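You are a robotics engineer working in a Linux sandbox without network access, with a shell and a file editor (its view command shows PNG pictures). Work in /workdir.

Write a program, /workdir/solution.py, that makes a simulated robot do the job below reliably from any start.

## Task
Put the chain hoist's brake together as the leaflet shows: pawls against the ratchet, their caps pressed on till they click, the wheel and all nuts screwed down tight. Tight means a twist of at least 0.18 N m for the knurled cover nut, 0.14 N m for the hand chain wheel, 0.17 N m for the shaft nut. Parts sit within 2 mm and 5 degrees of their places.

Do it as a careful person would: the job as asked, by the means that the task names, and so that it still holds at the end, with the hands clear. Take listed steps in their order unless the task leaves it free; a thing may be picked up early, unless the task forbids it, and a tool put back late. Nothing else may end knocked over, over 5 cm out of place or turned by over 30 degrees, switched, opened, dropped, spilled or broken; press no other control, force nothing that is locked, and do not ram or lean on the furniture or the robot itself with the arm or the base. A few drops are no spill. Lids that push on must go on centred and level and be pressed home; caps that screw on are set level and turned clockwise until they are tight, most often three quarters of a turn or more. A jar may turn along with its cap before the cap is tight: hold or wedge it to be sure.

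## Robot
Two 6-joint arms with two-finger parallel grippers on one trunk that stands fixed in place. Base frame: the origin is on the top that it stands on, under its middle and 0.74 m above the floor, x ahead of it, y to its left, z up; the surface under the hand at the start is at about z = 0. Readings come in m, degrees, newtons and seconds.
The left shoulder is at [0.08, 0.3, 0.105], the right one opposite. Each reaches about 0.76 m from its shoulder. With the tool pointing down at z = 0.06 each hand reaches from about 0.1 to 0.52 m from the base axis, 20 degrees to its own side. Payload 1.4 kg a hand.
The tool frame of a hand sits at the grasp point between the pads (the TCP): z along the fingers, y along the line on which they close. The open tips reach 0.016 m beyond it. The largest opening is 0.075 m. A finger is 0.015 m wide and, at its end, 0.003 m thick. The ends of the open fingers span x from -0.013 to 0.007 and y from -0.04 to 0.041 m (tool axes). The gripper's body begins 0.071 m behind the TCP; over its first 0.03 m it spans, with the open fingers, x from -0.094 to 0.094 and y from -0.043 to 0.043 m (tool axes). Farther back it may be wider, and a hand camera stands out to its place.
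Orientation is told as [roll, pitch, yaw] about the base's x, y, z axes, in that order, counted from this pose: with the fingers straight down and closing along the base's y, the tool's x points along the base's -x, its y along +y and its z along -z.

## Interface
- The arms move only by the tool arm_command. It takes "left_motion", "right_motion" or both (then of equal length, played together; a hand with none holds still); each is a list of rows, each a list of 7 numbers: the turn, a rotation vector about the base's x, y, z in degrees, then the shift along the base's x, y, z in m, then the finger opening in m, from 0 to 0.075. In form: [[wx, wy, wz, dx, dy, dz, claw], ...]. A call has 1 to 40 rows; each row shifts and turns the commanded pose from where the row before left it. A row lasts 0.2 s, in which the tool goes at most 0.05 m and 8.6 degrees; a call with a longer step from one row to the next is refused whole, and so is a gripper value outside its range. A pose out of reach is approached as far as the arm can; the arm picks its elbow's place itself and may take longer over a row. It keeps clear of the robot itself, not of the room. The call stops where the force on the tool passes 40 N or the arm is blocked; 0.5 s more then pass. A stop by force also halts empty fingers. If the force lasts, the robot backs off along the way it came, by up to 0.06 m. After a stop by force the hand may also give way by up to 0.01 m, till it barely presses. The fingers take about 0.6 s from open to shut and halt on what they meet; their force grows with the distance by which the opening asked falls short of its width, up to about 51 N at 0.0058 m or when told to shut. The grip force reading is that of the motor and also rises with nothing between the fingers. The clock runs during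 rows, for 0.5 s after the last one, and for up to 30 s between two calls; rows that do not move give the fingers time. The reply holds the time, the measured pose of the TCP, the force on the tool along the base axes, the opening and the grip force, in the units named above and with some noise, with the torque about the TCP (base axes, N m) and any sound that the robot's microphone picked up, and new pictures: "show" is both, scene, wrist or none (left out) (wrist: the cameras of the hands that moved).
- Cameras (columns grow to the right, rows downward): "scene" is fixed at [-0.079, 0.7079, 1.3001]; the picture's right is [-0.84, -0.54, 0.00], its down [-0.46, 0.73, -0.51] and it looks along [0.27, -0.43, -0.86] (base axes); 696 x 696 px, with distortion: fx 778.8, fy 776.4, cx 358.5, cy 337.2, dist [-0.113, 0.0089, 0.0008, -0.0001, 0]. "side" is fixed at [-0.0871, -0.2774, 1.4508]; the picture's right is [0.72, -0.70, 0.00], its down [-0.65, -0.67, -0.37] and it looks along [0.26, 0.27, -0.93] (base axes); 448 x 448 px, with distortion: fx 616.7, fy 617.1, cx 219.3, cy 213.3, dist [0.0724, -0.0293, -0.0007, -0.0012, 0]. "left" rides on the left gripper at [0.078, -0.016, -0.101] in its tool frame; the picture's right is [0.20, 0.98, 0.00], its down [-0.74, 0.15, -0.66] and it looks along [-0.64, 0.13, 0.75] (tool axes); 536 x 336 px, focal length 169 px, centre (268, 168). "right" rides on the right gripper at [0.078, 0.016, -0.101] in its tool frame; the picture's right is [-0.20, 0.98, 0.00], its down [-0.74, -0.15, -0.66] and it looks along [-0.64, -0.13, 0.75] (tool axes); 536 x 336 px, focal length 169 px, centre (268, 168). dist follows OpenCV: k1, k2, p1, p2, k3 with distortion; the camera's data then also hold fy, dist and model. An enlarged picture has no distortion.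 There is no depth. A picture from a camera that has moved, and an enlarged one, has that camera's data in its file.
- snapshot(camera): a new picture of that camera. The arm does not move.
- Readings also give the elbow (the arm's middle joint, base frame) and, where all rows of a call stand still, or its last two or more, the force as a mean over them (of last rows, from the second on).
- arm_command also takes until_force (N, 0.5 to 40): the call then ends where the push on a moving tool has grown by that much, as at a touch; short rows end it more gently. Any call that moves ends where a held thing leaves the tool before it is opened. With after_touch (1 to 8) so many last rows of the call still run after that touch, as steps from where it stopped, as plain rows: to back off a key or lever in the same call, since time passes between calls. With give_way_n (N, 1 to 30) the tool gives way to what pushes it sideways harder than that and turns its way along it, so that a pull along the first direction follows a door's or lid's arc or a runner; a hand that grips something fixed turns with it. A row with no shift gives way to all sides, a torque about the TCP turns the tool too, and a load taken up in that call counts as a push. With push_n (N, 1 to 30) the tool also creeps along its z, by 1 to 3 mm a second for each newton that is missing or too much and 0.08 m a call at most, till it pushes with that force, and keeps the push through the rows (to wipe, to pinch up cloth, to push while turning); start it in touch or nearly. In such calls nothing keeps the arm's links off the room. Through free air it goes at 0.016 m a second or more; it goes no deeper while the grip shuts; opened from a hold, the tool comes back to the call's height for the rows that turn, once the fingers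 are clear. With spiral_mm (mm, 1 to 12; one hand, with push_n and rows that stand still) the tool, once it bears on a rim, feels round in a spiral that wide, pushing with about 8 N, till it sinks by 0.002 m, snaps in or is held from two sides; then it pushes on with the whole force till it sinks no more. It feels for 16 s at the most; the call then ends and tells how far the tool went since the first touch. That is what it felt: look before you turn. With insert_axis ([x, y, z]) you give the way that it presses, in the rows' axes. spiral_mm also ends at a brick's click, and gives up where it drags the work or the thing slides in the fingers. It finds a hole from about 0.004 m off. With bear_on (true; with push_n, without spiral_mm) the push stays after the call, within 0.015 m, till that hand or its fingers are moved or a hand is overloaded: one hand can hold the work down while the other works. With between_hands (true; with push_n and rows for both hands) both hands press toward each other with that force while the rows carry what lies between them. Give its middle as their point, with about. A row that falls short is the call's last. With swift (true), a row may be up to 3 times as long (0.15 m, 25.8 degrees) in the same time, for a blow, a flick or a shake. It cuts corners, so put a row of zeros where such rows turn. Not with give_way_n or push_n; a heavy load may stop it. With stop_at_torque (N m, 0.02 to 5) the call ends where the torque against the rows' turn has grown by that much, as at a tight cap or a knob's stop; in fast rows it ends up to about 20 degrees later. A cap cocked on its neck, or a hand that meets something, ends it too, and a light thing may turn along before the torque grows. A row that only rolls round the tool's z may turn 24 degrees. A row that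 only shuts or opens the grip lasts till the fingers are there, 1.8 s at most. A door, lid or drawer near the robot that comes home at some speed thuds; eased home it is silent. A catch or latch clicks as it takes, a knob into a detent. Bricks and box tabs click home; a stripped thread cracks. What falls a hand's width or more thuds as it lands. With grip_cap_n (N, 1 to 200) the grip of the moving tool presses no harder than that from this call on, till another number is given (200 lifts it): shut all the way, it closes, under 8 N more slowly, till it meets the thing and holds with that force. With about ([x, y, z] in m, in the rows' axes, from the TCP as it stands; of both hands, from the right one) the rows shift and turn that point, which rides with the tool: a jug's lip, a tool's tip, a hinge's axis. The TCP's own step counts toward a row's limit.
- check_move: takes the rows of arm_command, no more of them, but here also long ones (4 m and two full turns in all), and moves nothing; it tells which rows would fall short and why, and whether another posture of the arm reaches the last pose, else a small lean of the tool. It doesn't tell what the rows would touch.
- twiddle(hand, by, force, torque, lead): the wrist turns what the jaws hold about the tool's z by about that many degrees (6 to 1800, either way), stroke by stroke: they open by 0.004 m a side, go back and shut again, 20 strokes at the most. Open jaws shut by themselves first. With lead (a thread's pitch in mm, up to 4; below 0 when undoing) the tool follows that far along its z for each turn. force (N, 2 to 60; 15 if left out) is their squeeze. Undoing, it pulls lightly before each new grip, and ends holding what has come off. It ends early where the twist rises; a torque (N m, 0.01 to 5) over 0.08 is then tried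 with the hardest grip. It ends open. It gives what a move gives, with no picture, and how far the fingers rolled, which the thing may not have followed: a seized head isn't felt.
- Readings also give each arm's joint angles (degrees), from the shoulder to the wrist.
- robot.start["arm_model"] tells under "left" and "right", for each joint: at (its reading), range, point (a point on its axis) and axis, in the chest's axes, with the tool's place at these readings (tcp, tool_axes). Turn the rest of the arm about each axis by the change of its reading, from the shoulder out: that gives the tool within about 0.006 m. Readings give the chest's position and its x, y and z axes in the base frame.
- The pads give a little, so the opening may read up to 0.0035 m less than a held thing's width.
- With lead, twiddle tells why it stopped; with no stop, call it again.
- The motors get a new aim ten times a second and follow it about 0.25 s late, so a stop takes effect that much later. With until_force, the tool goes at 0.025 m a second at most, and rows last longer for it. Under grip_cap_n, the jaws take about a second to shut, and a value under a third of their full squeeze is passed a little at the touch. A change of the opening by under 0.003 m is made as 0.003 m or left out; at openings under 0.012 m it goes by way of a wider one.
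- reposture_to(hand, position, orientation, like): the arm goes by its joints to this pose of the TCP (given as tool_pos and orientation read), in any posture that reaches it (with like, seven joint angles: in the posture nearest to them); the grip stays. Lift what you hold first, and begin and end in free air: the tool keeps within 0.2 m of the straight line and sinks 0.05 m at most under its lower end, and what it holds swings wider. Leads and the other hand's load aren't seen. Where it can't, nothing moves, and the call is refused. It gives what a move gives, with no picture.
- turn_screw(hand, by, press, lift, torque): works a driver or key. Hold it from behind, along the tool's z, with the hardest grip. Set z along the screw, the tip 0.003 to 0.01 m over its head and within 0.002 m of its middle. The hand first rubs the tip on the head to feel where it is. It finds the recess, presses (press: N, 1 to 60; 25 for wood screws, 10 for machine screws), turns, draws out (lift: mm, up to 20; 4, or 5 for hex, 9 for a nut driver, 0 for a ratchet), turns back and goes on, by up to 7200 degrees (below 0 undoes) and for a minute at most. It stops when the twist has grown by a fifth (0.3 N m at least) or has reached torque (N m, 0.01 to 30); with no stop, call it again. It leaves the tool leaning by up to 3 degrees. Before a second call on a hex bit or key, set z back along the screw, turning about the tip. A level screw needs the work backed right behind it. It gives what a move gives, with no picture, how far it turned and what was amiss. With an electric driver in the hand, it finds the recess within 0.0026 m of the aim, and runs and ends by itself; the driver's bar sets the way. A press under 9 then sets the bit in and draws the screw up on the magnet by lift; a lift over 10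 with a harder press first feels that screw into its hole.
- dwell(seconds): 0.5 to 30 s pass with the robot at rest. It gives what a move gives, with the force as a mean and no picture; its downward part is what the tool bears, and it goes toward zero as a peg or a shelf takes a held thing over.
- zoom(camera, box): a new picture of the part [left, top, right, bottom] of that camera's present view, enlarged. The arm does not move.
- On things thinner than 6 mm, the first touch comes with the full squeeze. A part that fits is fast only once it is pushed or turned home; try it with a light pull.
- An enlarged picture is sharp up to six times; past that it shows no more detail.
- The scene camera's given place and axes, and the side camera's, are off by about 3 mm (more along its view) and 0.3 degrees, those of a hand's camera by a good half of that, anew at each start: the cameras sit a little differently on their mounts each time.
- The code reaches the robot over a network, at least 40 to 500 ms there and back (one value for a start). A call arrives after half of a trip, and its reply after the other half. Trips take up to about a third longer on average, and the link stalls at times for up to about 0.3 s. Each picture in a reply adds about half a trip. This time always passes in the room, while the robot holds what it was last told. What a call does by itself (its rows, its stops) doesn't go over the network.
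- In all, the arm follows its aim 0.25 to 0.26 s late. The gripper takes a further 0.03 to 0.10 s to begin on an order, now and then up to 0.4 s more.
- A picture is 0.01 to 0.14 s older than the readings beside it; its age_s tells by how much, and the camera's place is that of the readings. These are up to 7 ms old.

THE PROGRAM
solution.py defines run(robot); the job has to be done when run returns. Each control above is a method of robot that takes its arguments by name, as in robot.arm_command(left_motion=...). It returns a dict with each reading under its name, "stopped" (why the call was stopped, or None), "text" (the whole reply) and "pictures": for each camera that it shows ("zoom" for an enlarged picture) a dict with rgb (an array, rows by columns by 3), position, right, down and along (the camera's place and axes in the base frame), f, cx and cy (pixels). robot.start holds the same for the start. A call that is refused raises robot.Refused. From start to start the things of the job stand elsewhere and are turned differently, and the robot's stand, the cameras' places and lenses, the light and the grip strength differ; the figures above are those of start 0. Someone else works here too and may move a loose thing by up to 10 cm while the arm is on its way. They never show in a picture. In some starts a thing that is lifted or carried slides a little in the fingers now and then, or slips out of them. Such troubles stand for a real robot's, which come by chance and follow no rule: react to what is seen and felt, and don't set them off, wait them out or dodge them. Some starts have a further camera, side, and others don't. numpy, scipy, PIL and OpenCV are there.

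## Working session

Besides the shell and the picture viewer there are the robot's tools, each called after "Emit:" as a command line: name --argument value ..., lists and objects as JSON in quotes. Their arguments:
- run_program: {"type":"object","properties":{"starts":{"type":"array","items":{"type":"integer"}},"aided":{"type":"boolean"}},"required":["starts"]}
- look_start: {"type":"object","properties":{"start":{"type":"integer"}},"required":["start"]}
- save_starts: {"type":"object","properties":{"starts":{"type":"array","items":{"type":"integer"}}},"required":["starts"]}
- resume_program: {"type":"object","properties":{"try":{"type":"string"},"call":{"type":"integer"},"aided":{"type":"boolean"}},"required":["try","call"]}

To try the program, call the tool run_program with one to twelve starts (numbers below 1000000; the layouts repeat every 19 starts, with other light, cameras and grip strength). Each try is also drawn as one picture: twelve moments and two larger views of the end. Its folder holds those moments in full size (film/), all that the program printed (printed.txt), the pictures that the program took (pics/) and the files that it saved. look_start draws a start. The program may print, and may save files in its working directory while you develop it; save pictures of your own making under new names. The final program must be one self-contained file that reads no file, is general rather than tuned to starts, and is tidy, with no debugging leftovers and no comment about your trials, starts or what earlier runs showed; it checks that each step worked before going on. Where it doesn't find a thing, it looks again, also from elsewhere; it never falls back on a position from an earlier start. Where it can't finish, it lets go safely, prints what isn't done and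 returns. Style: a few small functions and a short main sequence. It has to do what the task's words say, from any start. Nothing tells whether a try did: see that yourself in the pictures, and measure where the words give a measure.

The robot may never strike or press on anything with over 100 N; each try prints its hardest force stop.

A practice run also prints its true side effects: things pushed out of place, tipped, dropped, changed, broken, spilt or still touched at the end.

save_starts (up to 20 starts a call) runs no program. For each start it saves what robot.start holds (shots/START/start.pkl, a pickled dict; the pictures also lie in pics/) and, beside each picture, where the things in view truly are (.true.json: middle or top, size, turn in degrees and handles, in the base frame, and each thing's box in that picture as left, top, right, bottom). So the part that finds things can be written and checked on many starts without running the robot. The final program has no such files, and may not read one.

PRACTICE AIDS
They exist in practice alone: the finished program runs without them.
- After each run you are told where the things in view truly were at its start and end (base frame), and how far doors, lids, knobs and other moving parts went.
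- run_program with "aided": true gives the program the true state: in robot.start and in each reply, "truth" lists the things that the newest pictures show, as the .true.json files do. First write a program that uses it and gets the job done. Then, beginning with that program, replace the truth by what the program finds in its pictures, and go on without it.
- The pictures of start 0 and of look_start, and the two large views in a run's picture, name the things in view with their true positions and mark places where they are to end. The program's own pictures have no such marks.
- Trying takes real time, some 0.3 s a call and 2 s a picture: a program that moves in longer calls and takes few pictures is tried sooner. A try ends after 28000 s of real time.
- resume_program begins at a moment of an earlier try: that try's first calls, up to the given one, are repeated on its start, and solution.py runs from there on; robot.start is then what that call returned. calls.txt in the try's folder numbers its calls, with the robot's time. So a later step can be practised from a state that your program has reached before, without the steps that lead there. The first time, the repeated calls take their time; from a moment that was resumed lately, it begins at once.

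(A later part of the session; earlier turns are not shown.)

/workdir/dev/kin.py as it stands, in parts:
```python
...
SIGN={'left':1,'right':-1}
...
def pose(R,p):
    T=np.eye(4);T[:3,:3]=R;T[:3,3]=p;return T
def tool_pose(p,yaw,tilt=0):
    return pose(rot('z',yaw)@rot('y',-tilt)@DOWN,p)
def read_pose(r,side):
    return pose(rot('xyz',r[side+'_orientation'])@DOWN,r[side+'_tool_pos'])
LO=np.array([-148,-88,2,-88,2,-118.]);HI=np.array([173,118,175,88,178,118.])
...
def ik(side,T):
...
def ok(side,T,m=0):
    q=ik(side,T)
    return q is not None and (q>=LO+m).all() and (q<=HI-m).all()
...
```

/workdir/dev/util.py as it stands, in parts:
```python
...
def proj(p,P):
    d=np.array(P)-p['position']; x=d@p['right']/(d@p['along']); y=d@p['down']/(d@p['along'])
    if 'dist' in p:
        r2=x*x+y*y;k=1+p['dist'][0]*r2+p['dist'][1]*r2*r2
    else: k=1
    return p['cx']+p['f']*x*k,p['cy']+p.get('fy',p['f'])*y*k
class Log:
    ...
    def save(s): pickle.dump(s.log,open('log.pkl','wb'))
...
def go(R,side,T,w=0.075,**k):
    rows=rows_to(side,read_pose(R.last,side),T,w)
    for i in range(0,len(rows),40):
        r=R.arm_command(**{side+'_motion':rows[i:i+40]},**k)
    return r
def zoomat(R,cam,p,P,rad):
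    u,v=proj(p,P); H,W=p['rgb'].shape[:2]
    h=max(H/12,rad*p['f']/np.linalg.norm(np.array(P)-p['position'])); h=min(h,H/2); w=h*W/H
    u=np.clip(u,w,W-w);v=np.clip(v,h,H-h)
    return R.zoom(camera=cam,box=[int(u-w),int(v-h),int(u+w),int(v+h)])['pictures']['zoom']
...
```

Emit:
run_program --starts '[1]'

```text
start 1: the program ran to its end; ended at 37 s after 40 calls; force stops 0; side effects: none; picture: runs/005_start1/film.png
truly, at the start (base frame, m): brake hub middle [0.187, 0.467, 0.03], turned -81.0 degrees; friction disc middle [0.276, 0.485, 0.023], turned -81.0 degrees; friction disc middle [0.29, 0.4, 0.023], turned -81.0 degrees; bronze bush middle [0.201, 0.389, 0.024], turned -81.0 degrees; ratchet ring middle [0.305, 0.313, 0.024], turned -81.0 degrees; check washer middle [0.213, 0.315, 0.023], turned -81.0 degrees; pawl middle [0.215, 0.072, 0.004], turned -118.0 degrees; pawl middle [0.21, -0.046, 0.004], turned -68.0 degrees; wheel guard middle [0.57, -0.104, 0.009], turned -80.0 degrees; pawl cap middle [0.165, -0.077, 0.006], turned 2.0 degrees; knurled cover nut middle [0.276, -0.206, 0.007], turned 167.0 degrees; pawl cap middle [0.195, -0.188, 0.006], turned 109.0 degrees; knurled cover nut middle [0.366, -0.233, 0.007], turned -144.0 degrees; hand chain wheel middle [0.347, -0.082, 0.02], turned -99.0 degrees; shaft nut middle [0.23, 0.197, 0.006], turned -146.0 degrees; brake parts rest middle [0.246, 0.391, 0.011], turned -81.0 degrees
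truly, at the end (base frame, m): brake hub middle [0.187, 0.467, 0.03], turned -81.0 degrees; friction disc middle [0.276, 0.485, 0.023], turned -81.0 degrees; friction disc middle [0.29, 0.4, 0.023], turned -81.0 degrees; bronze bush middle [0.201, 0.389, 0.024], turned -81.0 degrees; ratchet ring middle [0.305, 0.313, 0.024], turned -81.0 degrees; check washer middle [0.213, 0.315, 0.023], turned -81.0 degrees; pawl middle [0.215, 0.072, 0.004], turned -118.0 degrees; pawl middle [0.21, -0.046, 0.004], turned -68.0 degrees; wheel guard middle [0.57, -0.104, 0.009], turned -80.0 degrees; pawl cap middle [0.165, -0.077, 0.006], turned 2.0 degrees; knurled cover nut middle [0.276, -0.206, 0.007], turned 167.0 degrees; pawl cap middle [0.195, -0.188, 0.006], turned 109.0 degrees; knurled cover nut middle [0.366, -0.233, 0.007], turned -144.0 degrees; hand chain wheel middle [0.347, -0.082, 0.02], turned -99.0 degrees; shaft nut middle [0.23, 0.197, 0.006], turned -146.0 degrees; brake parts rest middle [0.246, 0.391, 0.011], turned -81.0 degrees
2.9, 0.7, -1.7] w=0.075 g=0.1 None
[0, 0, 1] 1 t=13.2 p=[403.5 301.  135.9] o=[-0.2, 0.0, 0.5] F=[-3.6, 0.9, -1.7] w=0.075 g=0.1 None
[0, 0, 1] 1 t=14.0 p=[403.5 301.  135.9] o=[-0.2, 0.0, 0.5] F=[-3.8, 0.5, -2.3] w=0.075 g=0.1 None
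[-1, 0, 0] 1 t=14.7 p=[401.8 300.7 135.4] o=[-0.2, 0.3, 0.4] F=[5.8, 0.3, 2.4] w=0.075 g=0.0 None
[-1, 0, 0] 1 t=15.5 p=[401.4 301.  135.8] o=[-0.2, 0.2, 0.5] F=[5.3, 1.2, 1.9] w=0.075 g=0.1 None
[-1, 0, 0] 1 t=16.2 p=[400.2 301.6 136.1] o=[-0.2, 0.3, 0.5] F=[5.0, -0.5, 1.5] w=0.075 g=0.2 None
[-1, 0, 0] 1 t=17.0 p=[398.5 302.  136.4] o=[-0.2, 0.3, 0.6] F=[4.9, -1.1, 1.8] w=0.075 g=0.1 None
[-1, 0, 0] 1 t=17.8 p=[396.3 301.9 137. ] o=[-0.2, 0.4, 0.5] F=[4.3, 0.1, 0.8] w=0.075 g=0.1 None
[0, -1, 0] 1 t=18.6 p=[396.  301.7 136.6] o=[-0.2, 0.4, 0.5] F=[4.3, -0.4, 1.3] w=0.075 g=0.1 None
[0, -1, 0] 1 t=19.4 p=[395.7 300.5 136.1] o=[-0.2, 0.5, 0.3] F=[3.8, 0.7, 1.2] w=0.075 g=0.0 None
[0, -1, 0] 1 t=20.2 p=[396.  299.9 136.8] o=[-0.2, 0.5, 0.2] F=[-0.5, -0.5, -0.7] w=0.075 g=0.1 None
[0, -1, 0] 1 t=20.9 p=[395.6 299.3 136.2] o=[-0.2, 0.5, 0.1] F=[4.2, 1.0, 1.7] w=0.075 g=0.0 None
[0, -1, 0] 1 t=21.7 p=[395.7 298.  136.1] o=[-0.2, 0.4, 0.0] F=[2.8, 0.5, 1.4] w=0.075 g=0.1 None
[0, 0, -1] 1 t=22.5 p=[395.7 298.  136.2] o=[-0.2, 0.4, 0.0] F=[2.7, 1.2, 1.3] w=0.075 g=0.1 None
[0, 0, -1] 1 t=23.2 p=[395.2 297.6 135. ] o=[-0.2, 0.5, 0.0] F=[3.3, 1.6, 1.0] w=0.075 g=0.1 None
[0, 0, -1] 1 t=24.0 p=[395.5 297.7 134.1] o=[-0.2, 0.5, 0.0] F=[3.6, 0.0, 1.8] w=0.075 g=0.1 None
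[0, 0, -1] 1 t=24.8 p=[395.5 297.7 134.1] o=[-0.2, 0.5, 0.0] F=[3.0, -0.3, 1.4] w=0.075 g=0.1 None
[0, 0, -1] 1 t=25.6 p=[395.6 297.4 133. ] o=[-0.2, 0.5, 0.0] F=[2.9, 0.3, 1.3] w=0.075 g=0.1 None
[0, 0, -5] 4 t=26.9 p=[396.7 297.4 114.3] o=[-0.2, 0.4, 0.1] F=[3.4, 0.3, 1.4] w=0.075 g=0.0 None
[0, 0, 0] 5 t=28.5 p=[396.6 297.4 114.3] o=[-0.2, 0.5, 0.1] F=[1.6, 0.7, 1.6] w=0.075 g=0.1 None
[0, 0, 5] 4 t=29.9 p=[397.8 297.4 132.4] o=[-0.2, 0.0, 0.1] F=[-3.4, -0.9, -1.8] w=0.075 g=0.0 None
[0, 0, 0] 5 t=31.4 p=[397.9 297.4 132.5] o=[-0.2, 0.0, 0.1] F=[-3.6, 0.4, -1.0] w=0.075 g=0.2 None
[-10, 0, 0] 4 t=32.8 p=[358.4 298.3 131.5] o=[-0.2, 0.4, 0.2] F=[5.4, 0.7, 1.1] w=0.075 g=0.1 None
[0, 0, 0] 5 t=34.4 p=[358.  298.3 131.6] o=[-0.2, 0.4, 0.2] F=[3.0, 0.5, 1.9] w=0.075 g=0.0 None
[10, 0, 0] 4 t=35.8 p=[397.4 298.2 131.5] o=[-0.2, 0.1, 0.2] F=[-6.0, -0.1, -3.3] w=0.075 g=0.1 None
[0, 0, 0] 5 t=37.3 p=[397.4 298.2 131.5] o=[-0.2, 0.1, 0.2] F=[-3.6, 0.0, -1.6] w=0.075 g=0.1 None
```

```bash
cd /workdir; cat $(ls -d runs/* | tail -1)/printed.txt; ls $(ls -d runs/* | tail -1)
```

```text
t=0.0 p=[397.1 297.5 132.4] o=[-0.2, 0.2, 0.3] F=[-0.5, 0.2, 0.1] w=0.075 g=0.1 None
[0, 0, 0] 1 t=0.8 p=[397.1 297.4 132.5] o=[-0.2, 0.2, 0.3] F=[0.2, -0.3, -0.3] w=0.075 g=0.1 None
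[0, 0, 0] 5 t=2.3 p=[397.1 297.4 132.4] o=[-0.2, 0.2, 0.3] F=[-0.4, -0.2, 0.7] w=0.075 g=0.2 None
[1, 0, 0] 1 t=3.1 p=[397.8 297.5 132.8] o=[-0.2, 0.1, 0.3] F=[-4.0, 0.7, -1.1] w=0.075 g=0.1 None
[1, 0, 0] 1 t=3.9 p=[399.  297.5 133.3] o=[-0.2, 0.0, 0.3] F=[-4.9, -0.7, -1.0] w=0.075 g=0.1 None
[1, 0, 0] 1 t=4.6 p=[400.6 297.3 133.4] o=[-0.2, 0.0, 0.3] F=[-3.5, 0.9, -1.1] w=0.075 g=0.0 None
[1, 0, 0] 1 t=5.4 p=[400.8 298.2 132.8] o=[-0.2, 0.1, 0.4] F=[-4.1, 0.1, -1.9] w=0.075 g=0.0 None
[1, 0, 0] 1 t=6.2 p=[402.  298.  132.7] o=[-0.2, 0.0, 0.4] F=[-3.6, -0.8, -2.7] w=0.075 g=0.0 None
[0, 1, 0] 1 t=6.9 p=[402.2 298.6 132.2] o=[-0.2, 0.1, 0.5] F=[-3.1, -0.2, -0.7] w=0.075 g=0.0 None
[0, 1, 0] 1 t=7.7 p=[402.3 299.  132.5] o=[-0.2, 0.1, 0.6] F=[-5.4, -1.1, -2.4] w=0.075 g=0.0 None
[0, 1, 0] 1 t=8.6 p=[402.3 299.7 132.5] o=[-0.2, 0.1, 0.6] F=[-1.3, -0.3, -0.6] w=0.075 g=0.0 None
[0, 1, 0] 1 t=9.3 p=[401.8 300.6 132.1] o=[-0.2, 0.2, 0.6] F=[-2.1, -0.2, 0.5] w=0.075 g=0.0 None
[0, 1, 0] 1 t=10.1 p=[401.9 301.4 132.2] o=[-0.2, 0.2, 0.6] F=[-2.7, -1.0, -1.6] w=0.075 g=0.1 None
[0, 0, 1] 1 t=10.9 p=[402.5 301.9 132.9] o=[-0.2, 0.1, 0.6] F=[-4.3, -0.5, -1.3] w=0.075 g=0.0 None
[0, 0, 1] 1 t=11.6 p=[402.8 301.5 133.7] o=[-0.2, 0.0, 0.5] F=[-3.7, 0.2, -1.6] w=0.075 g=0.0 None
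[0, 0, 1] 1 t=12.4 p=[403.6 301.2 135. ] o=[-0.2, 0.0, 0.5] F=[-2.9, 0.7, -1.7] w=0.075 g=0.1 None
[0, 0, 1] 1 t=13.2 p=[403.5 301.  135.9] o=[-0.2, 0.0, 0.5] F=[-3.6, 0.9, -1.7] w=0.075 g=0.1 None
[0, 0, 1] 1 t=14.0 p=[403.5 301.  135.9] o=[-0.2, 0.0, 0.5] F=[-3.8, 0.5, -2.3] w=0.075 g=0.1 None
[-1, 0, 0] 1 t=14.7 p=[401.8 300.7 135.4] o=[-0.2, 0.3, 0.4] F=[5.8, 0.3, 2.4] w=0.075 g=0.0 None
[-1, 0, 0] 1 t=15.5 p=[401.4 301.  135.8] o=[-0.2, 0.2, 0.5] F=[5.3, 1.2, 1.9] w=0.075 g=0.1 None
[-1, 0, 0] 1 t=16.2 p=[400.2 301.6 136.1] o=[-0.2, 0.3, 0.5] F=[5.0, -0.5, 1.5] w=0.075 g=0.2 None
[-1, 0, 0] 1 t=17.0 p=[398.5 302.  136.4] o=[-0.2, 0.3, 0.6] F=[4.9, -1.1, 1.8] w=0.075 g=0.1 None
[-1, 0, 0] 1 t=17.8 p=[396.3 301.9 137. ] o=[-0.2, 0.4, 0.5] F=[4.3, 0.1, 0.8] w=0.075 g=0.1 None
[0, -1, 0] 1 t=18.6 p=[396.  301.7 136.6] o=[-0.2, 0.4, 0.5] F=[4.3, -0.4, 1.3] w=0.075 g=0.1 None
[0, -1, 0] 1 t=19.4 p=[395.7 300.5 136.1] o=[-0.2, 0.5, 0.3] F=[3.8, 0.7, 1.2] w=0.075 g=0.0 None
[0, -1, 0] 1 t=20.2 p=[396.  299.9 136.8] o=[-0.2, 0.5, 0.2] F=[-0.5, -0.5, -0.7] w=0.075 g=0.1 None
[0, -1, 0] 1 t=20.9 p=[395.6 299.3 136.2] o=[-0.2, 0.5, 0.1] F=[4.2, 1.0, 1.7] w=0.075 g=0.0 None
[0, -1, 0] 1 t=21.7 p=[395.7 298.  136.1] o=[-0.2, 0.4, 0.0] F=[2.8, 0.5, 1.4] w=0.075 g=0.1 None
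[0, 0, -1] 1 t=22.5 p=[395.7 298.  136.2] o=[-0.2, 0.4, 0.0] F=[2.7, 1.2, 1.3] w=0.075 g=0.1 None
[0, 0, -1] 1 t=23.2 p=[395.2 297.6 135. ] o=[-0.2, 0.5, 0.0] F=[3.3, 1.6, 1.0] w=0.075 g=0.1 None
[0, 0, -1] 1 t=24.0 p=[395.5 297.7 134.1] o=[-0.2, 0.5, 0.0] F=[3.6, 0.0, 1.8] w=0.075 g=0.1 None
[0, 0, -1] 1 t=24.8 p=[395.5 297.7 134.1] o=[-0.2, 0.5, 0.0] F=[3.0, -0.3, 1.4] w=0.075 g=0.1 None
[0, 0, -1] 1 t=25.6 p=[395.6 297.4 133. ] o=[-0.2, 0.5, 0.0] F=[2.9, 0.3, 1.3] w=0.075 g=0.1 None
[0, 0, -5] 4 t=26.9 p=[396.7 297.4 114.3] o=[-0.2, 0.4, 0.1] F=[3.4, 0.3, 1.4] w=0.075 g=0.0 None
[0, 0, 0] 5 t=28.5 p=[396.6 297.4 114.3] o=[-0.2, 0.5, 0.1] F=[1.6, 0.7, 1.6] w=0.075 g=0.1 None
[0, 0, 5] 4 t=29.9 p=[397.8 297.4 132.4] o=[-0.2, 0.0, 0.1] F=[-3.4, -0.9, -1.8] w=0.075 g=0.0 None
[0, 0, 0] 5 t=31.4 p=[397.9 297.4 132.5] o=[-0.2, 0.0, 0.1] F=[-3.6, 0.4, -1.0] w=0.075 g=0.2 None
[-10, 0, 0] 4 t=32.8 p=[358.4 298.3 131.5] o=[-0.2, 0.4, 0.2] F=[5.4, 0.7, 1.1] w=0.075 g=0.1 None
[0, 0, 0] 5 t=34.4 p=[358.  298.3 131.6] o=[-0.2, 0.4, 0.2] F=[3.0, 0.5, 1.9] w=0.075 g=0.0 None
[10, 0, 0] 4 t=35.8 p=[397.4 298.2 131.5] o=[-0.2, 0.1, 0.2] F=[-6.0, -0.1, -3.3] w=0.075 g=0.1 None
[0, 0, 0] 5 t=37.3 p=[397.4 298.2 131.5] o=[-0.2, 0.1, 0.2] F=[-3.6, 0.0, -1.6] w=0.075 g=0.1 None
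calls.txt
film
film.png
log.pkl
pics
printed.txt
solution.py
```

```bash
cd /workdir; cat > solution.py <<'E'
import sys; sys.path.insert(0,'/workdir/dev')
from util import *
def run(robot):
    R=Log(robot)
    st=robot.start
    go(R,'left',tool_pose([0.09,0.63,0.14],85))
    r=go(R,'right',tool_pose([0.09,-0.63,0.14],-85),show='scene')
    P={'scene':r['pictures']['scene'],'side':R.snapshot(camera='side')['pictures']['side']}
    p=P['scene']
    g=np.mgrid[0.1:0.6:0.004,-0.35:0.4:0.004].reshape(2,-1).T
    G=np.c_[g,np.full(len(g),0.06)]
    u,v=proj(p,G); u=np.clip(u.astype(int),0,695); v=np.clip(v.astype(int),0,695)
    c=p['rgb'][v,u].astype(float)
    m=((c[:,0]>1.7*c[:,1])&(c[:,0]>2.5*c[:,2])&(c[:,0]>60)).reshape(125,-1).astype(np.float32)
    sc=cv2.GaussianBlur(m,(0,0),9); i=np.argmax(sc); H=G[i]+[0,0,0.02]
    print(H)
    T={t['name']:t for t in st['truth']}
    for cam in P:
        zoomat(R,cam,P[cam],H,0.11)
        zoomat(R,cam,P[cam],T['brake parts rest']['centre'],0.14)
    zoomat(R,'scene',P['scene'],[0.09,0.63,0.2],0.14)
    R.save()
E
cat > dev/m.py <<'E'
import sys,cv2,numpy as np
# usage: m.py cols width files...
cols=int(sys.argv[1]);W=int(sys.argv[2]);ims=[cv2.imread(f) for f in sys.argv[3:]]
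ims=[cv2.resize(i,(W,int(i.shape[0]*W/i.shape[1])),interpolation=cv2.INTER_AREA if W<i.shape[1] else cv2.INTER_CUBIC) for i in ims]
H=max(i.shape[0] for i in ims)
ims=[np.pad(i,((0,H-i.shape[0]),(0,0),(0,0))) for i in ims]
for i,f in zip(ims,sys.argv[3:]): cv2.putText(i,f.split('/')[-1][:-4],(3,14),0,0.5,(0,255,255),1)
while len(ims)%cols: ims.append(ims[0]*0)
cv2.imwrite('/tmp/a.png',np.vstack([np.hstack(ims[i:i+cols]) for i in range(0,len(ims),cols)]))
E
```

```text
(no output)
```

Emit:
run_program --starts '[1]' --aided true

```text
start 1: the program ran to its end; ended at 9 s after 8 calls; force stops 0; side effects: none; picture: runs/006_start1/film.png
truly, at the start (base frame, m): brake hub middle [0.187, 0.467, 0.03], turned -81.0 degrees; friction disc middle [0.276, 0.485, 0.023], turned -81.0 degrees; friction disc middle [0.29, 0.4, 0.023], turned -81.0 degrees; bronze bush middle [0.201, 0.389, 0.024], turned -81.0 degrees; ratchet ring middle [0.305, 0.313, 0.024], turned -81.0 degrees; check washer middle [0.213, 0.315, 0.023], turned -81.0 degrees; pawl middle [0.215, 0.072, 0.004], turned -118.0 degrees; pawl middle [0.21, -0.046, 0.004], turned -68.0 degrees; wheel guard middle [0.57, -0.104, 0.009], turned -80.0 degrees; pawl cap middle [0.165, -0.077, 0.006], turned 2.0 degrees; knurled cover nut middle [0.276, -0.206, 0.007], turned 167.0 degrees; pawl cap middle [0.195, -0.188, 0.006], turned 109.0 degrees; knurled cover nut middle [0.366, -0.233, 0.007], turned -144.0 degrees; hand chain wheel middle [0.347, -0.082, 0.02], turned -99.0 degrees; shaft nut middle [0.23, 0.197, 0.006], turned -146.0 degrees; brake parts rest middle [0.246, 0.391, 0.011], turned -81.0 degrees
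truly, at the end (base frame, m): brake hub middle [0.187, 0.467, 0.03], turned -81.0 degrees; friction disc middle [0.276, 0.485, 0.023], turned -81.0 degrees; friction disc middle [0.29, 0.4, 0.023], turned -81.0 degrees; bronze bush middle [0.201, 0.389, 0.024], turned -81.0 degrees; ratchet ring middle [0.305, 0.313, 0.024], turned -81.0 degrees; check washer middle [0.213, 0.315, 0.023], turned -81.0 degrees; pawl middle [0.215, 0.072, 0.004], turned -118.0 degrees; pawl middle [0.21, -0.046, 0.004], turned -68.0 degrees; wheel guard middle [0.57, -0.104, 0.009], turned -80.0 degrees; pawl cap middle [0.165, -0.077, 0.006], turned 2.0 degrees; knurled cover nut middle [0.276, -0.206, 0.007], turned 167.0 degrees; pawl cap middle [0.195, -0.188, 0.006], turned 109.0 degrees; knurled cover nut middle [0.366, -0.233, 0.007], turned -144.0 degrees; hand chain wheel middle [0.347, -0.082, 0.02], turned -99.0 degrees; shaft nut middle [0.23, 0.197, 0.006], turned -146.0 degrees; chalk flask middle [0.1, -0.88, 0.051], turned -90.0 degrees
[0.352 0.146 0.08 ]
```

```bash
cd /workdir; D=$(ls -d runs/* | tail -1); ls $D/pics | grep png; python3 dev/m.py 2 696 $D/pics/00[4568]_zoom.png
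```

```text
000_left.png
000_right.png
000_scene.png
000_side.png
002_scene.png
003_side.png
004_zoom.png
005_zoom.png
006_zoom.png
007_zoom.png
008_zoom.png
```

View /tmp/a.png

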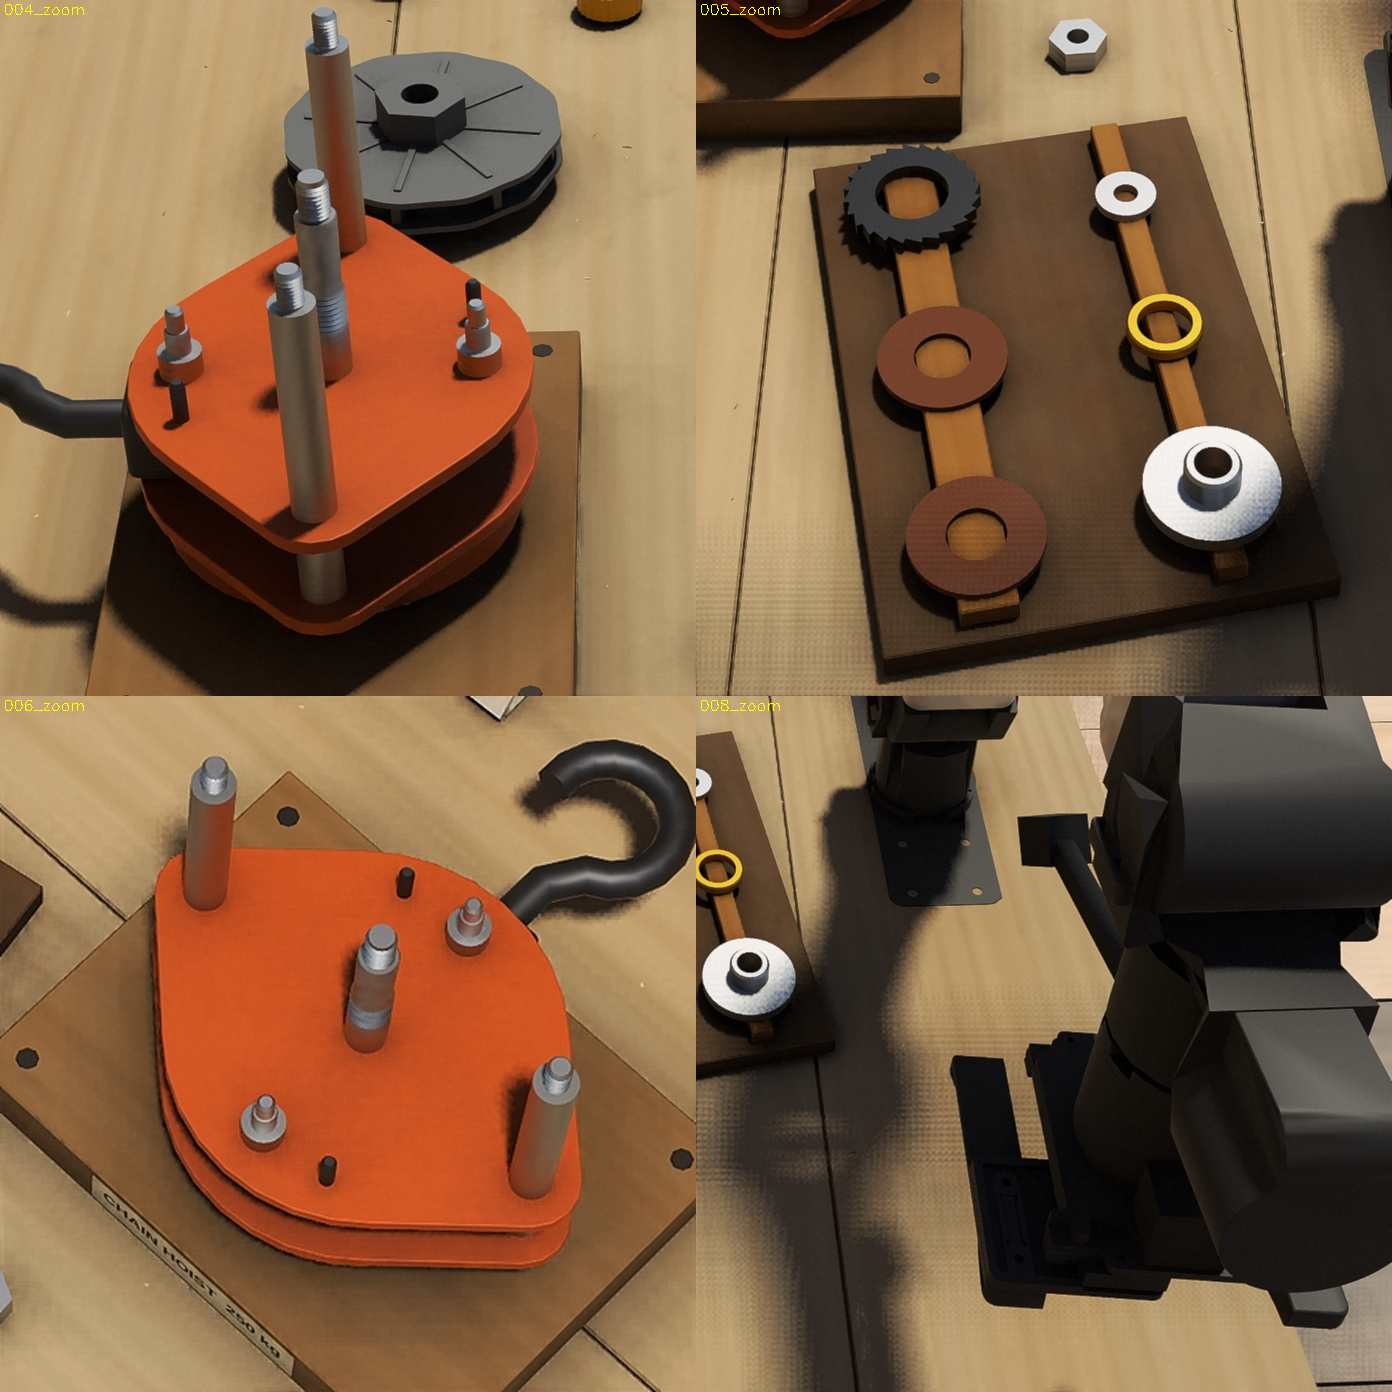

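```bash
cd /workdir; cat > dev/t1.py <<'E'
from util import *
L=pickle.load(open('/workdir/runs/006_start1/log.pkl','rb'))
A=L[4][2]['pictures']['zoom'];B=L[6][2]['pictures']['zoom']
def ray(p,u,v):
    d=p['along']+p['right']*(u-p['cx'])/p['f']+p['down']*(v-p['cy'])/p['f'];return d/np.linalg.norm(d)
def tri(a,b):
    M=0;y=0
    for p,uv in ((A,a),(B,np.array(b)*448/696)):
        d=ray(p,*uv);Q=np.eye(3)-np.outer(d,d);M=M+Q;y=y+Q@p['position']
    return np.linalg.solve(M,y)*1000
D={'Lpost tip':((287,269),(214,69)),'Lpost base':((314,508),(206,196)),'Rpost tip':((323,14),(561,370)),'Rpost base':((346,240),(530,484)),
'shaft tip':((311,176),(382,241)),'shaft base':((332,368),(366,337)),'stud h tip':((174,310),(473,209)),'stud h base':((181,370),(468,243)),
'stud r tip':((476,303),(265,406)),'stud r base':((479,365),(263,437)),'pin h tip':((177,382),(407,176)),'pin h base':((180,418),(404,196)),'pin r tip':((473,283),(329,465))}
for k,v in D.items(): print(k,tri(*v).round(1))
E
cd dev; python3 t1.py
```

```text
Lpost tip [359.  218.7 165.3]
Lpost base [359.3 218.   76.4]
Rpost tip [359.5  78.3 163.6]
Rpost base [359.1  77.8  75.6]
shaft tip [359.1 148.  149.1]
shaft base [359.1 148.2  76. ]
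stud h tip [406.1 148.1  99.8]
stud h base [406.5 147.4  75.5]
stud r tip [311.8 148.5 100.4]
stud r base [312.2 148.   75.6]
pin h tip [403.6 173.1  90.7]
pin h base [404.  172.9  76.3]
pin r tip [314.5 123.5  90.1]
```

```bash
cd /workdir; cat > solution.py <<'E'
import sys; sys.path.insert(0,'/workdir/dev')
from util import *
def run(robot):
    R=Log(robot)
    C=robot.start['pictures']['scene']['position']
    P=np.array([0.42,-0.15,0.33])
    v=C-P;v/=np.linalg.norm(v)
    go(R,'left',tool_pose([0.09,0.63,0.14],85))
    go(R,'right',tool_pose([0.4,-0.3,0.28],0,40))
    for ax in (0,1,2):
        best=None
        for sg in (1,-1):
          for a in range(0,360,5):
            e=np.cross(v,[0,0,1.]);e/=np.linalg.norm(e);e=Rot.from_rotvec(v*np.radians(a)).apply(e)
            M=np.zeros((3,3));M[:,ax]=v*sg;M[:,(ax+1)%3]=e;M[:,(ax+2)%3]=np.cross(v*sg,e)
            if ax==2 and sg==1 or ax<2:
              T=pose(M,P)
              q=ik('right',T)
              if q is None: continue
              m=min((q-LO).min(),(HI-q).min())
              if best is None or m>best[0]: best=(m,T)
        print(ax,best[0])
        if best[0]<2: continue
        for w in (0.075,0.02):
            r=go(R,'right',best[1],w)
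            r=R.arm_command(right_motion=[[0]*6+[w]]*4,show='both')
            zoomat(R,'scene',r['pictures']['scene'],P-0.06*best[1][:3,2],0.13)
    R.save()
E
```

```text
(no output)
```

Emit:
run_program --starts '[2]'

```text
start 2: the program ran to its end; ended at 24 s after 14 calls; force stops 0; side effects: none; picture: runs/007_start2/film.png
truly, at the start (base frame, m): brake hub middle [0.204, 0.489, 0.03], turned -83.0 degrees; friction disc middle [0.293, 0.503, 0.023], turned -83.0 degrees; friction disc middle [0.304, 0.418, 0.023], turned -83.0 degrees; bronze bush middle [0.215, 0.41, 0.024], turned -83.0 degrees; ratchet ring middle [0.316, 0.33, 0.024], turned -83.0 degrees; check washer middle [0.224, 0.335, 0.023], turned -83.0 degrees; pawl middle [0.204, 0.047, 0.004], turned -124.0 degrees; pawl middle [0.23, -0.057, 0.004], turned -60.0 degrees; wheel guard middle [0.582, -0.061, 0.009], turned 106.0 degrees; pawl cap middle [0.21, -0.185, 0.006], turned -3.0 degrees; knurled cover nut middle [0.303, -0.204, 0.007], turned -97.0 degrees; pawl cap middle [0.196, -0.123, 0.006], turned 153.0 degrees; knurled cover nut middle [0.459, -0.119, 0.007], turned 0.0 degrees; hand chain wheel middle [0.356, -0.064, 0.02], turned -5.0 degrees; shaft nut middle [0.168, -0.015, 0.006], turned -19.0 degrees; brake parts rest middle [0.26, 0.41, 0.011], turned -83.0 degrees
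truly, at the end (base frame, m): brake hub middle [0.204, 0.489, 0.03], turned -83.0 degrees; friction disc middle [0.293, 0.503, 0.023], turned -83.0 degrees; friction disc middle [0.304, 0.418, 0.023], turned -83.0 degrees; bronze bush middle [0.215, 0.41, 0.024], turned -83.0 degrees; ratchet ring middle [0.316, 0.33, 0.024], turned -83.0 degrees; check washer middle [0.224, 0.335, 0.023], turned -83.0 degrees; pawl middle [0.204, 0.047, 0.004], turned -124.0 degrees; pawl middle [0.23, -0.057, 0.004], turned -60.0 degrees; wheel guard middle [0.582, -0.061, 0.009], turned 106.0 degrees; pawl cap middle [0.21, -0.185, 0.006], turned -3.0 degrees; knurled cover nut middle [0.303, -0.204, 0.007], turned -97.0 degrees; pawl cap middle [0.196, -0.123, 0.006], turned 153.0 degrees; knurled cover nut middle [0.459, -0.119, 0.007], turned 0.0 degrees; hand chain wheel middle [0.356, -0.064, 0.02], turned -5.0 degrees; shaft nut middle [0.168, -0.015, 0.006], turned -19.0 degrees; brake parts rest middle [0.26, 0.41, 0.011], turned -83.0 degrees
0 46.26805203512474
1 51.141978301992225
2 -31.50606502242482
```

```bash
cd /workdir; D=$(ls -d runs/* | tail -1); ls $D/pics | grep png; cat > dev/t2.py <<'E'
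from util import *
import glob
L=pickle.load(open(sorted(glob.glob('/workdir/runs/*'))[-1]+'/log.pkl','rb'))
out=[]
for i,(n,k,r) in enumerate(L):
    if n=='zoom':
        p=r['pictures']['zoom'];T=read_pose(L[i-1][2],'right')
        ax=np.argmax(np.abs(T[:3,:3].T@(p['position']-T[:3,3])))
        a,b={0:(1,2),1:(0,2),2:(0,1)}[ax]
        g=np.mgrid[-0.16:0.04:0.0003,-0.11:0.11:0.0003] if ax<2 else np.mgrid[-0.1:0.1:0.0003,-0.11:0.11:0.0003]
        Q=np.zeros(g.shape[1:]+(3,));Q[...,a]=g[1];Q[...,b]=g[0]
        u,v=proj(p,Q@T[:3,:3].T+T[:3,3])
        im=cv2.remap(p['rgb'],u.astype('f'),v.astype('f'),cv2.INTER_CUBIC)
        im=(255*(im/255)**0.55).astype(np.uint8)
        for t in range(-16,12,2):
            x=int((t/100+0.11)/0.0003);y=int((t/100-g[0,0,0])/0.0003)
            im[:,x%im.shape[1]][::4]=(255,0,0) if t==0 else (0,255,255)
            if 0<=y<im.shape[0]: im[y][::4]=(255,0,0) if t==0 else (0,255,255)
        out.append(im)
cv2.imwrite('/tmp/a.png',np.vstack([np.hstack(out[i:i+2]) for i in range(0,len(out),2)])[...,::-1])
E
cd dev; python3 t2.py
```

```text
000_left.png
000_right.png
000_scene.png
000_side.png
005_right.png
005_scene.png
006_zoom.png
008_right.png
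008_scene.png
009_zoom.png
011_right.png
011_scene.png
012_zoom.png
014_right.png
014_scene.png
015_zoom.png
```

View /tmp/a.png

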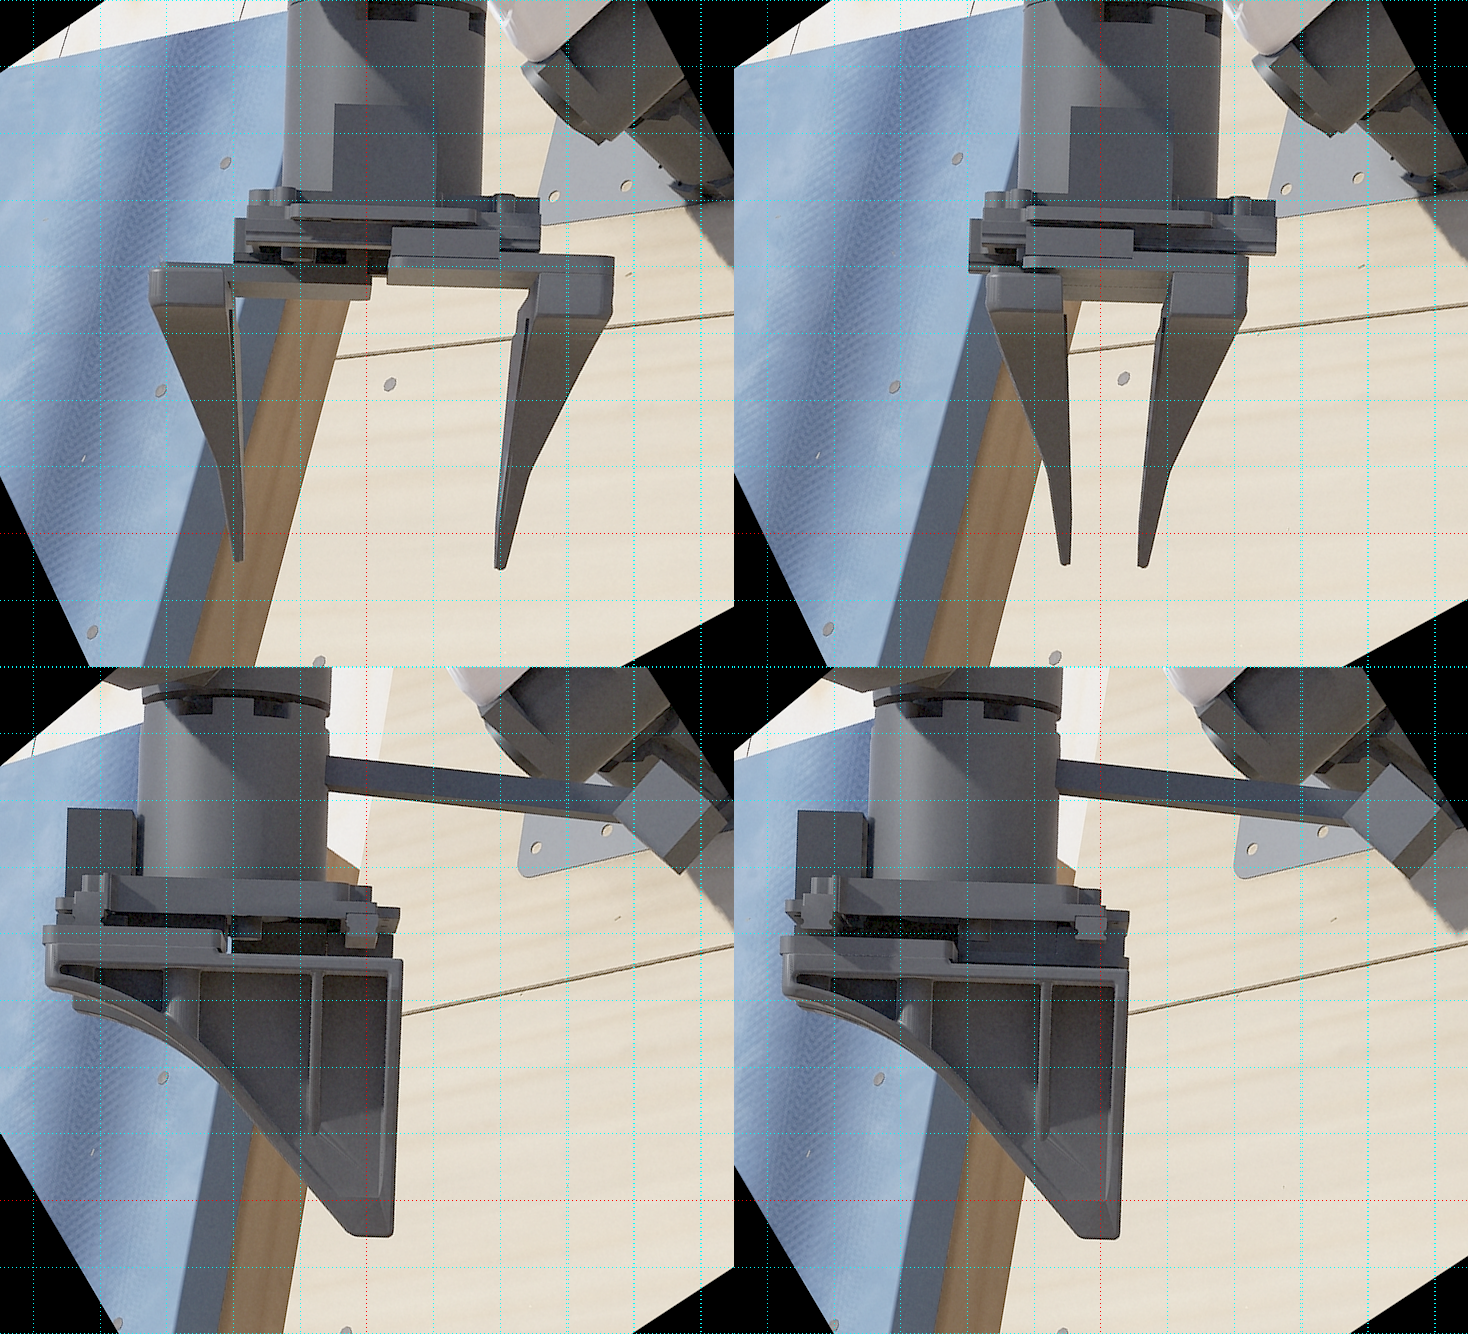

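```bash
cd /workdir
cat > solution.py <<'E'
import sys; sys.path.insert(0,'/workdir/dev')
from util import *
import time
def az(side,P): return np.degrees(np.arctan2(P[1]-0.3*SIGN[side],P[0]-0.06))
def run(robot):
    t0=time.time()
    R=Log(robot)
    H=np.array([0.359,0.148,0.0])
    things=robot.start['truth']
    def view(side,T,targets,w=0.075):
        if not ok(side,T,1): return
        r=go(R,side,T,w,show='wrist')
        for P,rad in targets: zoomat(R,side,r['pictures'][side],P,rad)
    for side in ('left','right'):
        s=SIGN[side]
        go(R,side,tool_pose([0.38,0.3*s,0.23],0,30))
        for dy,tilt,z,back in [(0,25,.2,0),(30,25,.2,0),(60,25,.2,0),(-30,25,.2,0),(-60,25,.2,0),(0,35,.2,0),(0,15,.195,0.03),(0,40,.26,-0.02),(20,35,.2,0.05),(-20,35,.2,0.05),(0,30,.2,0.1),(0,45,.2,0.05),(-30,40,.2,0.0),(30,40,.2,0.0)]:
            a=az(side,H)+dy
            view(side,tool_pose(H+[0,0,z]-back*np.array([np.cos(np.radians(a)),np.sin(np.radians(a)),0]),a,tilt),[(H+[0,0,.1],0.08)])
        go(R,side,tool_pose([0.35,0.3*s,0.23],0,30))
        for t in things:
            P=np.array(t['centre'])
            if (side=='left')!=(t['centre'][1]>0.25) or 'rest' in t['name']: continue
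            if t['name']=='shaft nut' or t['centre'][1]>0.05 and side=='right': continue
            a=az(side,P)
            tl=25 if np.hypot(P[0]-.06,P[1]-.3*s)<0.5 else 35
            view(side,tool_pose(P+[0,0,0.06],a,tl),[(P,0.012+0.5*max(t['size']))])
            go(R,side,tool_pose(P+[0,0,0.1],a,tl))
        go(R,side,tool_pose([0.09,0.63*s,0.14],85*s))
    R.save()
    print(time.time()-t0)
E
```

```text
(no output)
```

Emit:
run_program --starts '[1]' --aided true

```text
start 1: the program ran to its end; ended at 96 s after 81 calls; force stops 0; side effects: none; picture: runs/008_start1/film.png
truly, at the start (base frame, m): brake hub middle [0.187, 0.467, 0.03], turned -81.0 degrees; friction disc middle [0.276, 0.485, 0.023], turned -81.0 degrees; friction disc middle [0.29, 0.4, 0.023], turned -81.0 degrees; bronze bush middle [0.201, 0.389, 0.024], turned -81.0 degrees; ratchet ring middle [0.305, 0.313, 0.024], turned -81.0 degrees; check washer middle [0.213, 0.315, 0.023], turned -81.0 degrees; pawl middle [0.215, 0.072, 0.004], turned -118.0 degrees; pawl middle [0.21, -0.046, 0.004], turned -68.0 degrees; wheel guard middle [0.57, -0.104, 0.009], turned -80.0 degrees; pawl cap middle [0.165, -0.077, 0.006], turned 2.0 degrees; knurled cover nut middle [0.276, -0.206, 0.007], turned 167.0 degrees; pawl cap middle [0.195, -0.188, 0.006], turned 109.0 degrees; knurled cover nut middle [0.366, -0.233, 0.007], turned -144.0 degrees; hand chain wheel middle [0.347, -0.082, 0.02], turned -99.0 degrees; shaft nut middle [0.23, 0.197, 0.006], turned -146.0 degrees; brake parts rest middle [0.246, 0.391, 0.011], turned -81.0 degrees
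truly, at the end (base frame, m): brake hub middle [0.187, 0.467, 0.03], turned -81.0 degrees; friction disc middle [0.276, 0.485, 0.023], turned -81.0 degrees; friction disc middle [0.29, 0.4, 0.023], turned -81.0 degrees; bronze bush middle [0.201, 0.389, 0.024], turned -81.0 degrees; ratchet ring middle [0.305, 0.313, 0.024], turned -81.0 degrees; check washer middle [0.213, 0.315, 0.023], turned -81.0 degrees; pawl middle [0.215, 0.072, 0.004], turned -118.0 degrees; pawl middle [0.21, -0.046, 0.004], turned -68.0 degrees; wheel guard middle [0.57, -0.104, 0.009], turned -80.0 degrees; pawl cap middle [0.165, -0.077, 0.006], turned 2.0 degrees; knurled cover nut middle [0.286, -0.261, 0.007], turned 179.0 degrees; pawl cap middle [0.195, -0.188, 0.006], turned 109.0 degrees; knurled cover nut middle [0.366, -0.233, 0.007], turned -144.0 degrees; hand chain wheel middle [0.347, -0.082, 0.02], turned -99.0 degrees; shaft nut middle [0.23, 0.197, 0.006], turned -146.0 degrees; chalk flask middle [0.1, -0.88, 0.051], turned -90.0 degrees
67.1416335105896
```

```bash
cd /workdir; D=$(ls -d runs/* | tail -1); ls $D/pics | grep png | tr '\n' ' '; python3 dev/m.py 3 536 $(ls $D/pics/*.png | tail -n +5 | head -6) $(ls $D/pics/*zoom.png | sed -n '14,19p')
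```

```text
000_left.png 000_right.png 000_scene.png 000_side.png 002_left.png 003_zoom.png 004_left.png 006_zoom.png 007_left.png 008_zoom.png 009_left.png 011_zoom.png 012_left.png 013_zoom.png 014_left.png 015_zoom.png 016_left.png 018_zoom.png 019_left.png 020_zoom.png 021_left.png 022_zoom.png 023_left.png 025_zoom.png 026_left.png 027_zoom.png 028_left.png 029_zoom.png 030_left.png 031_zoom.png 032_left.png 034_zoom.png 036_left.png 037_zoom.png 040_left.png 041_zoom.png 043_left.png 044_zoom.png 047_left.png 048_zoom.png 050_left.png 051_zoom.png 054_left.png 055_zoom.png 060_right.png 062_zoom.png 063_right.png 064_zoom.png 065_right.png 066_zoom.png 067_right.png 068_zoom.png 071_right.png 072_zoom.png 074_right.png 076_zoom.png 078_right.png 080_zoom.png 082_right.png 083_zoom.png 085_right.png 087_zoom.png 089_right.png 090_zoom.png 092_right.png 094_zoom.png 
```

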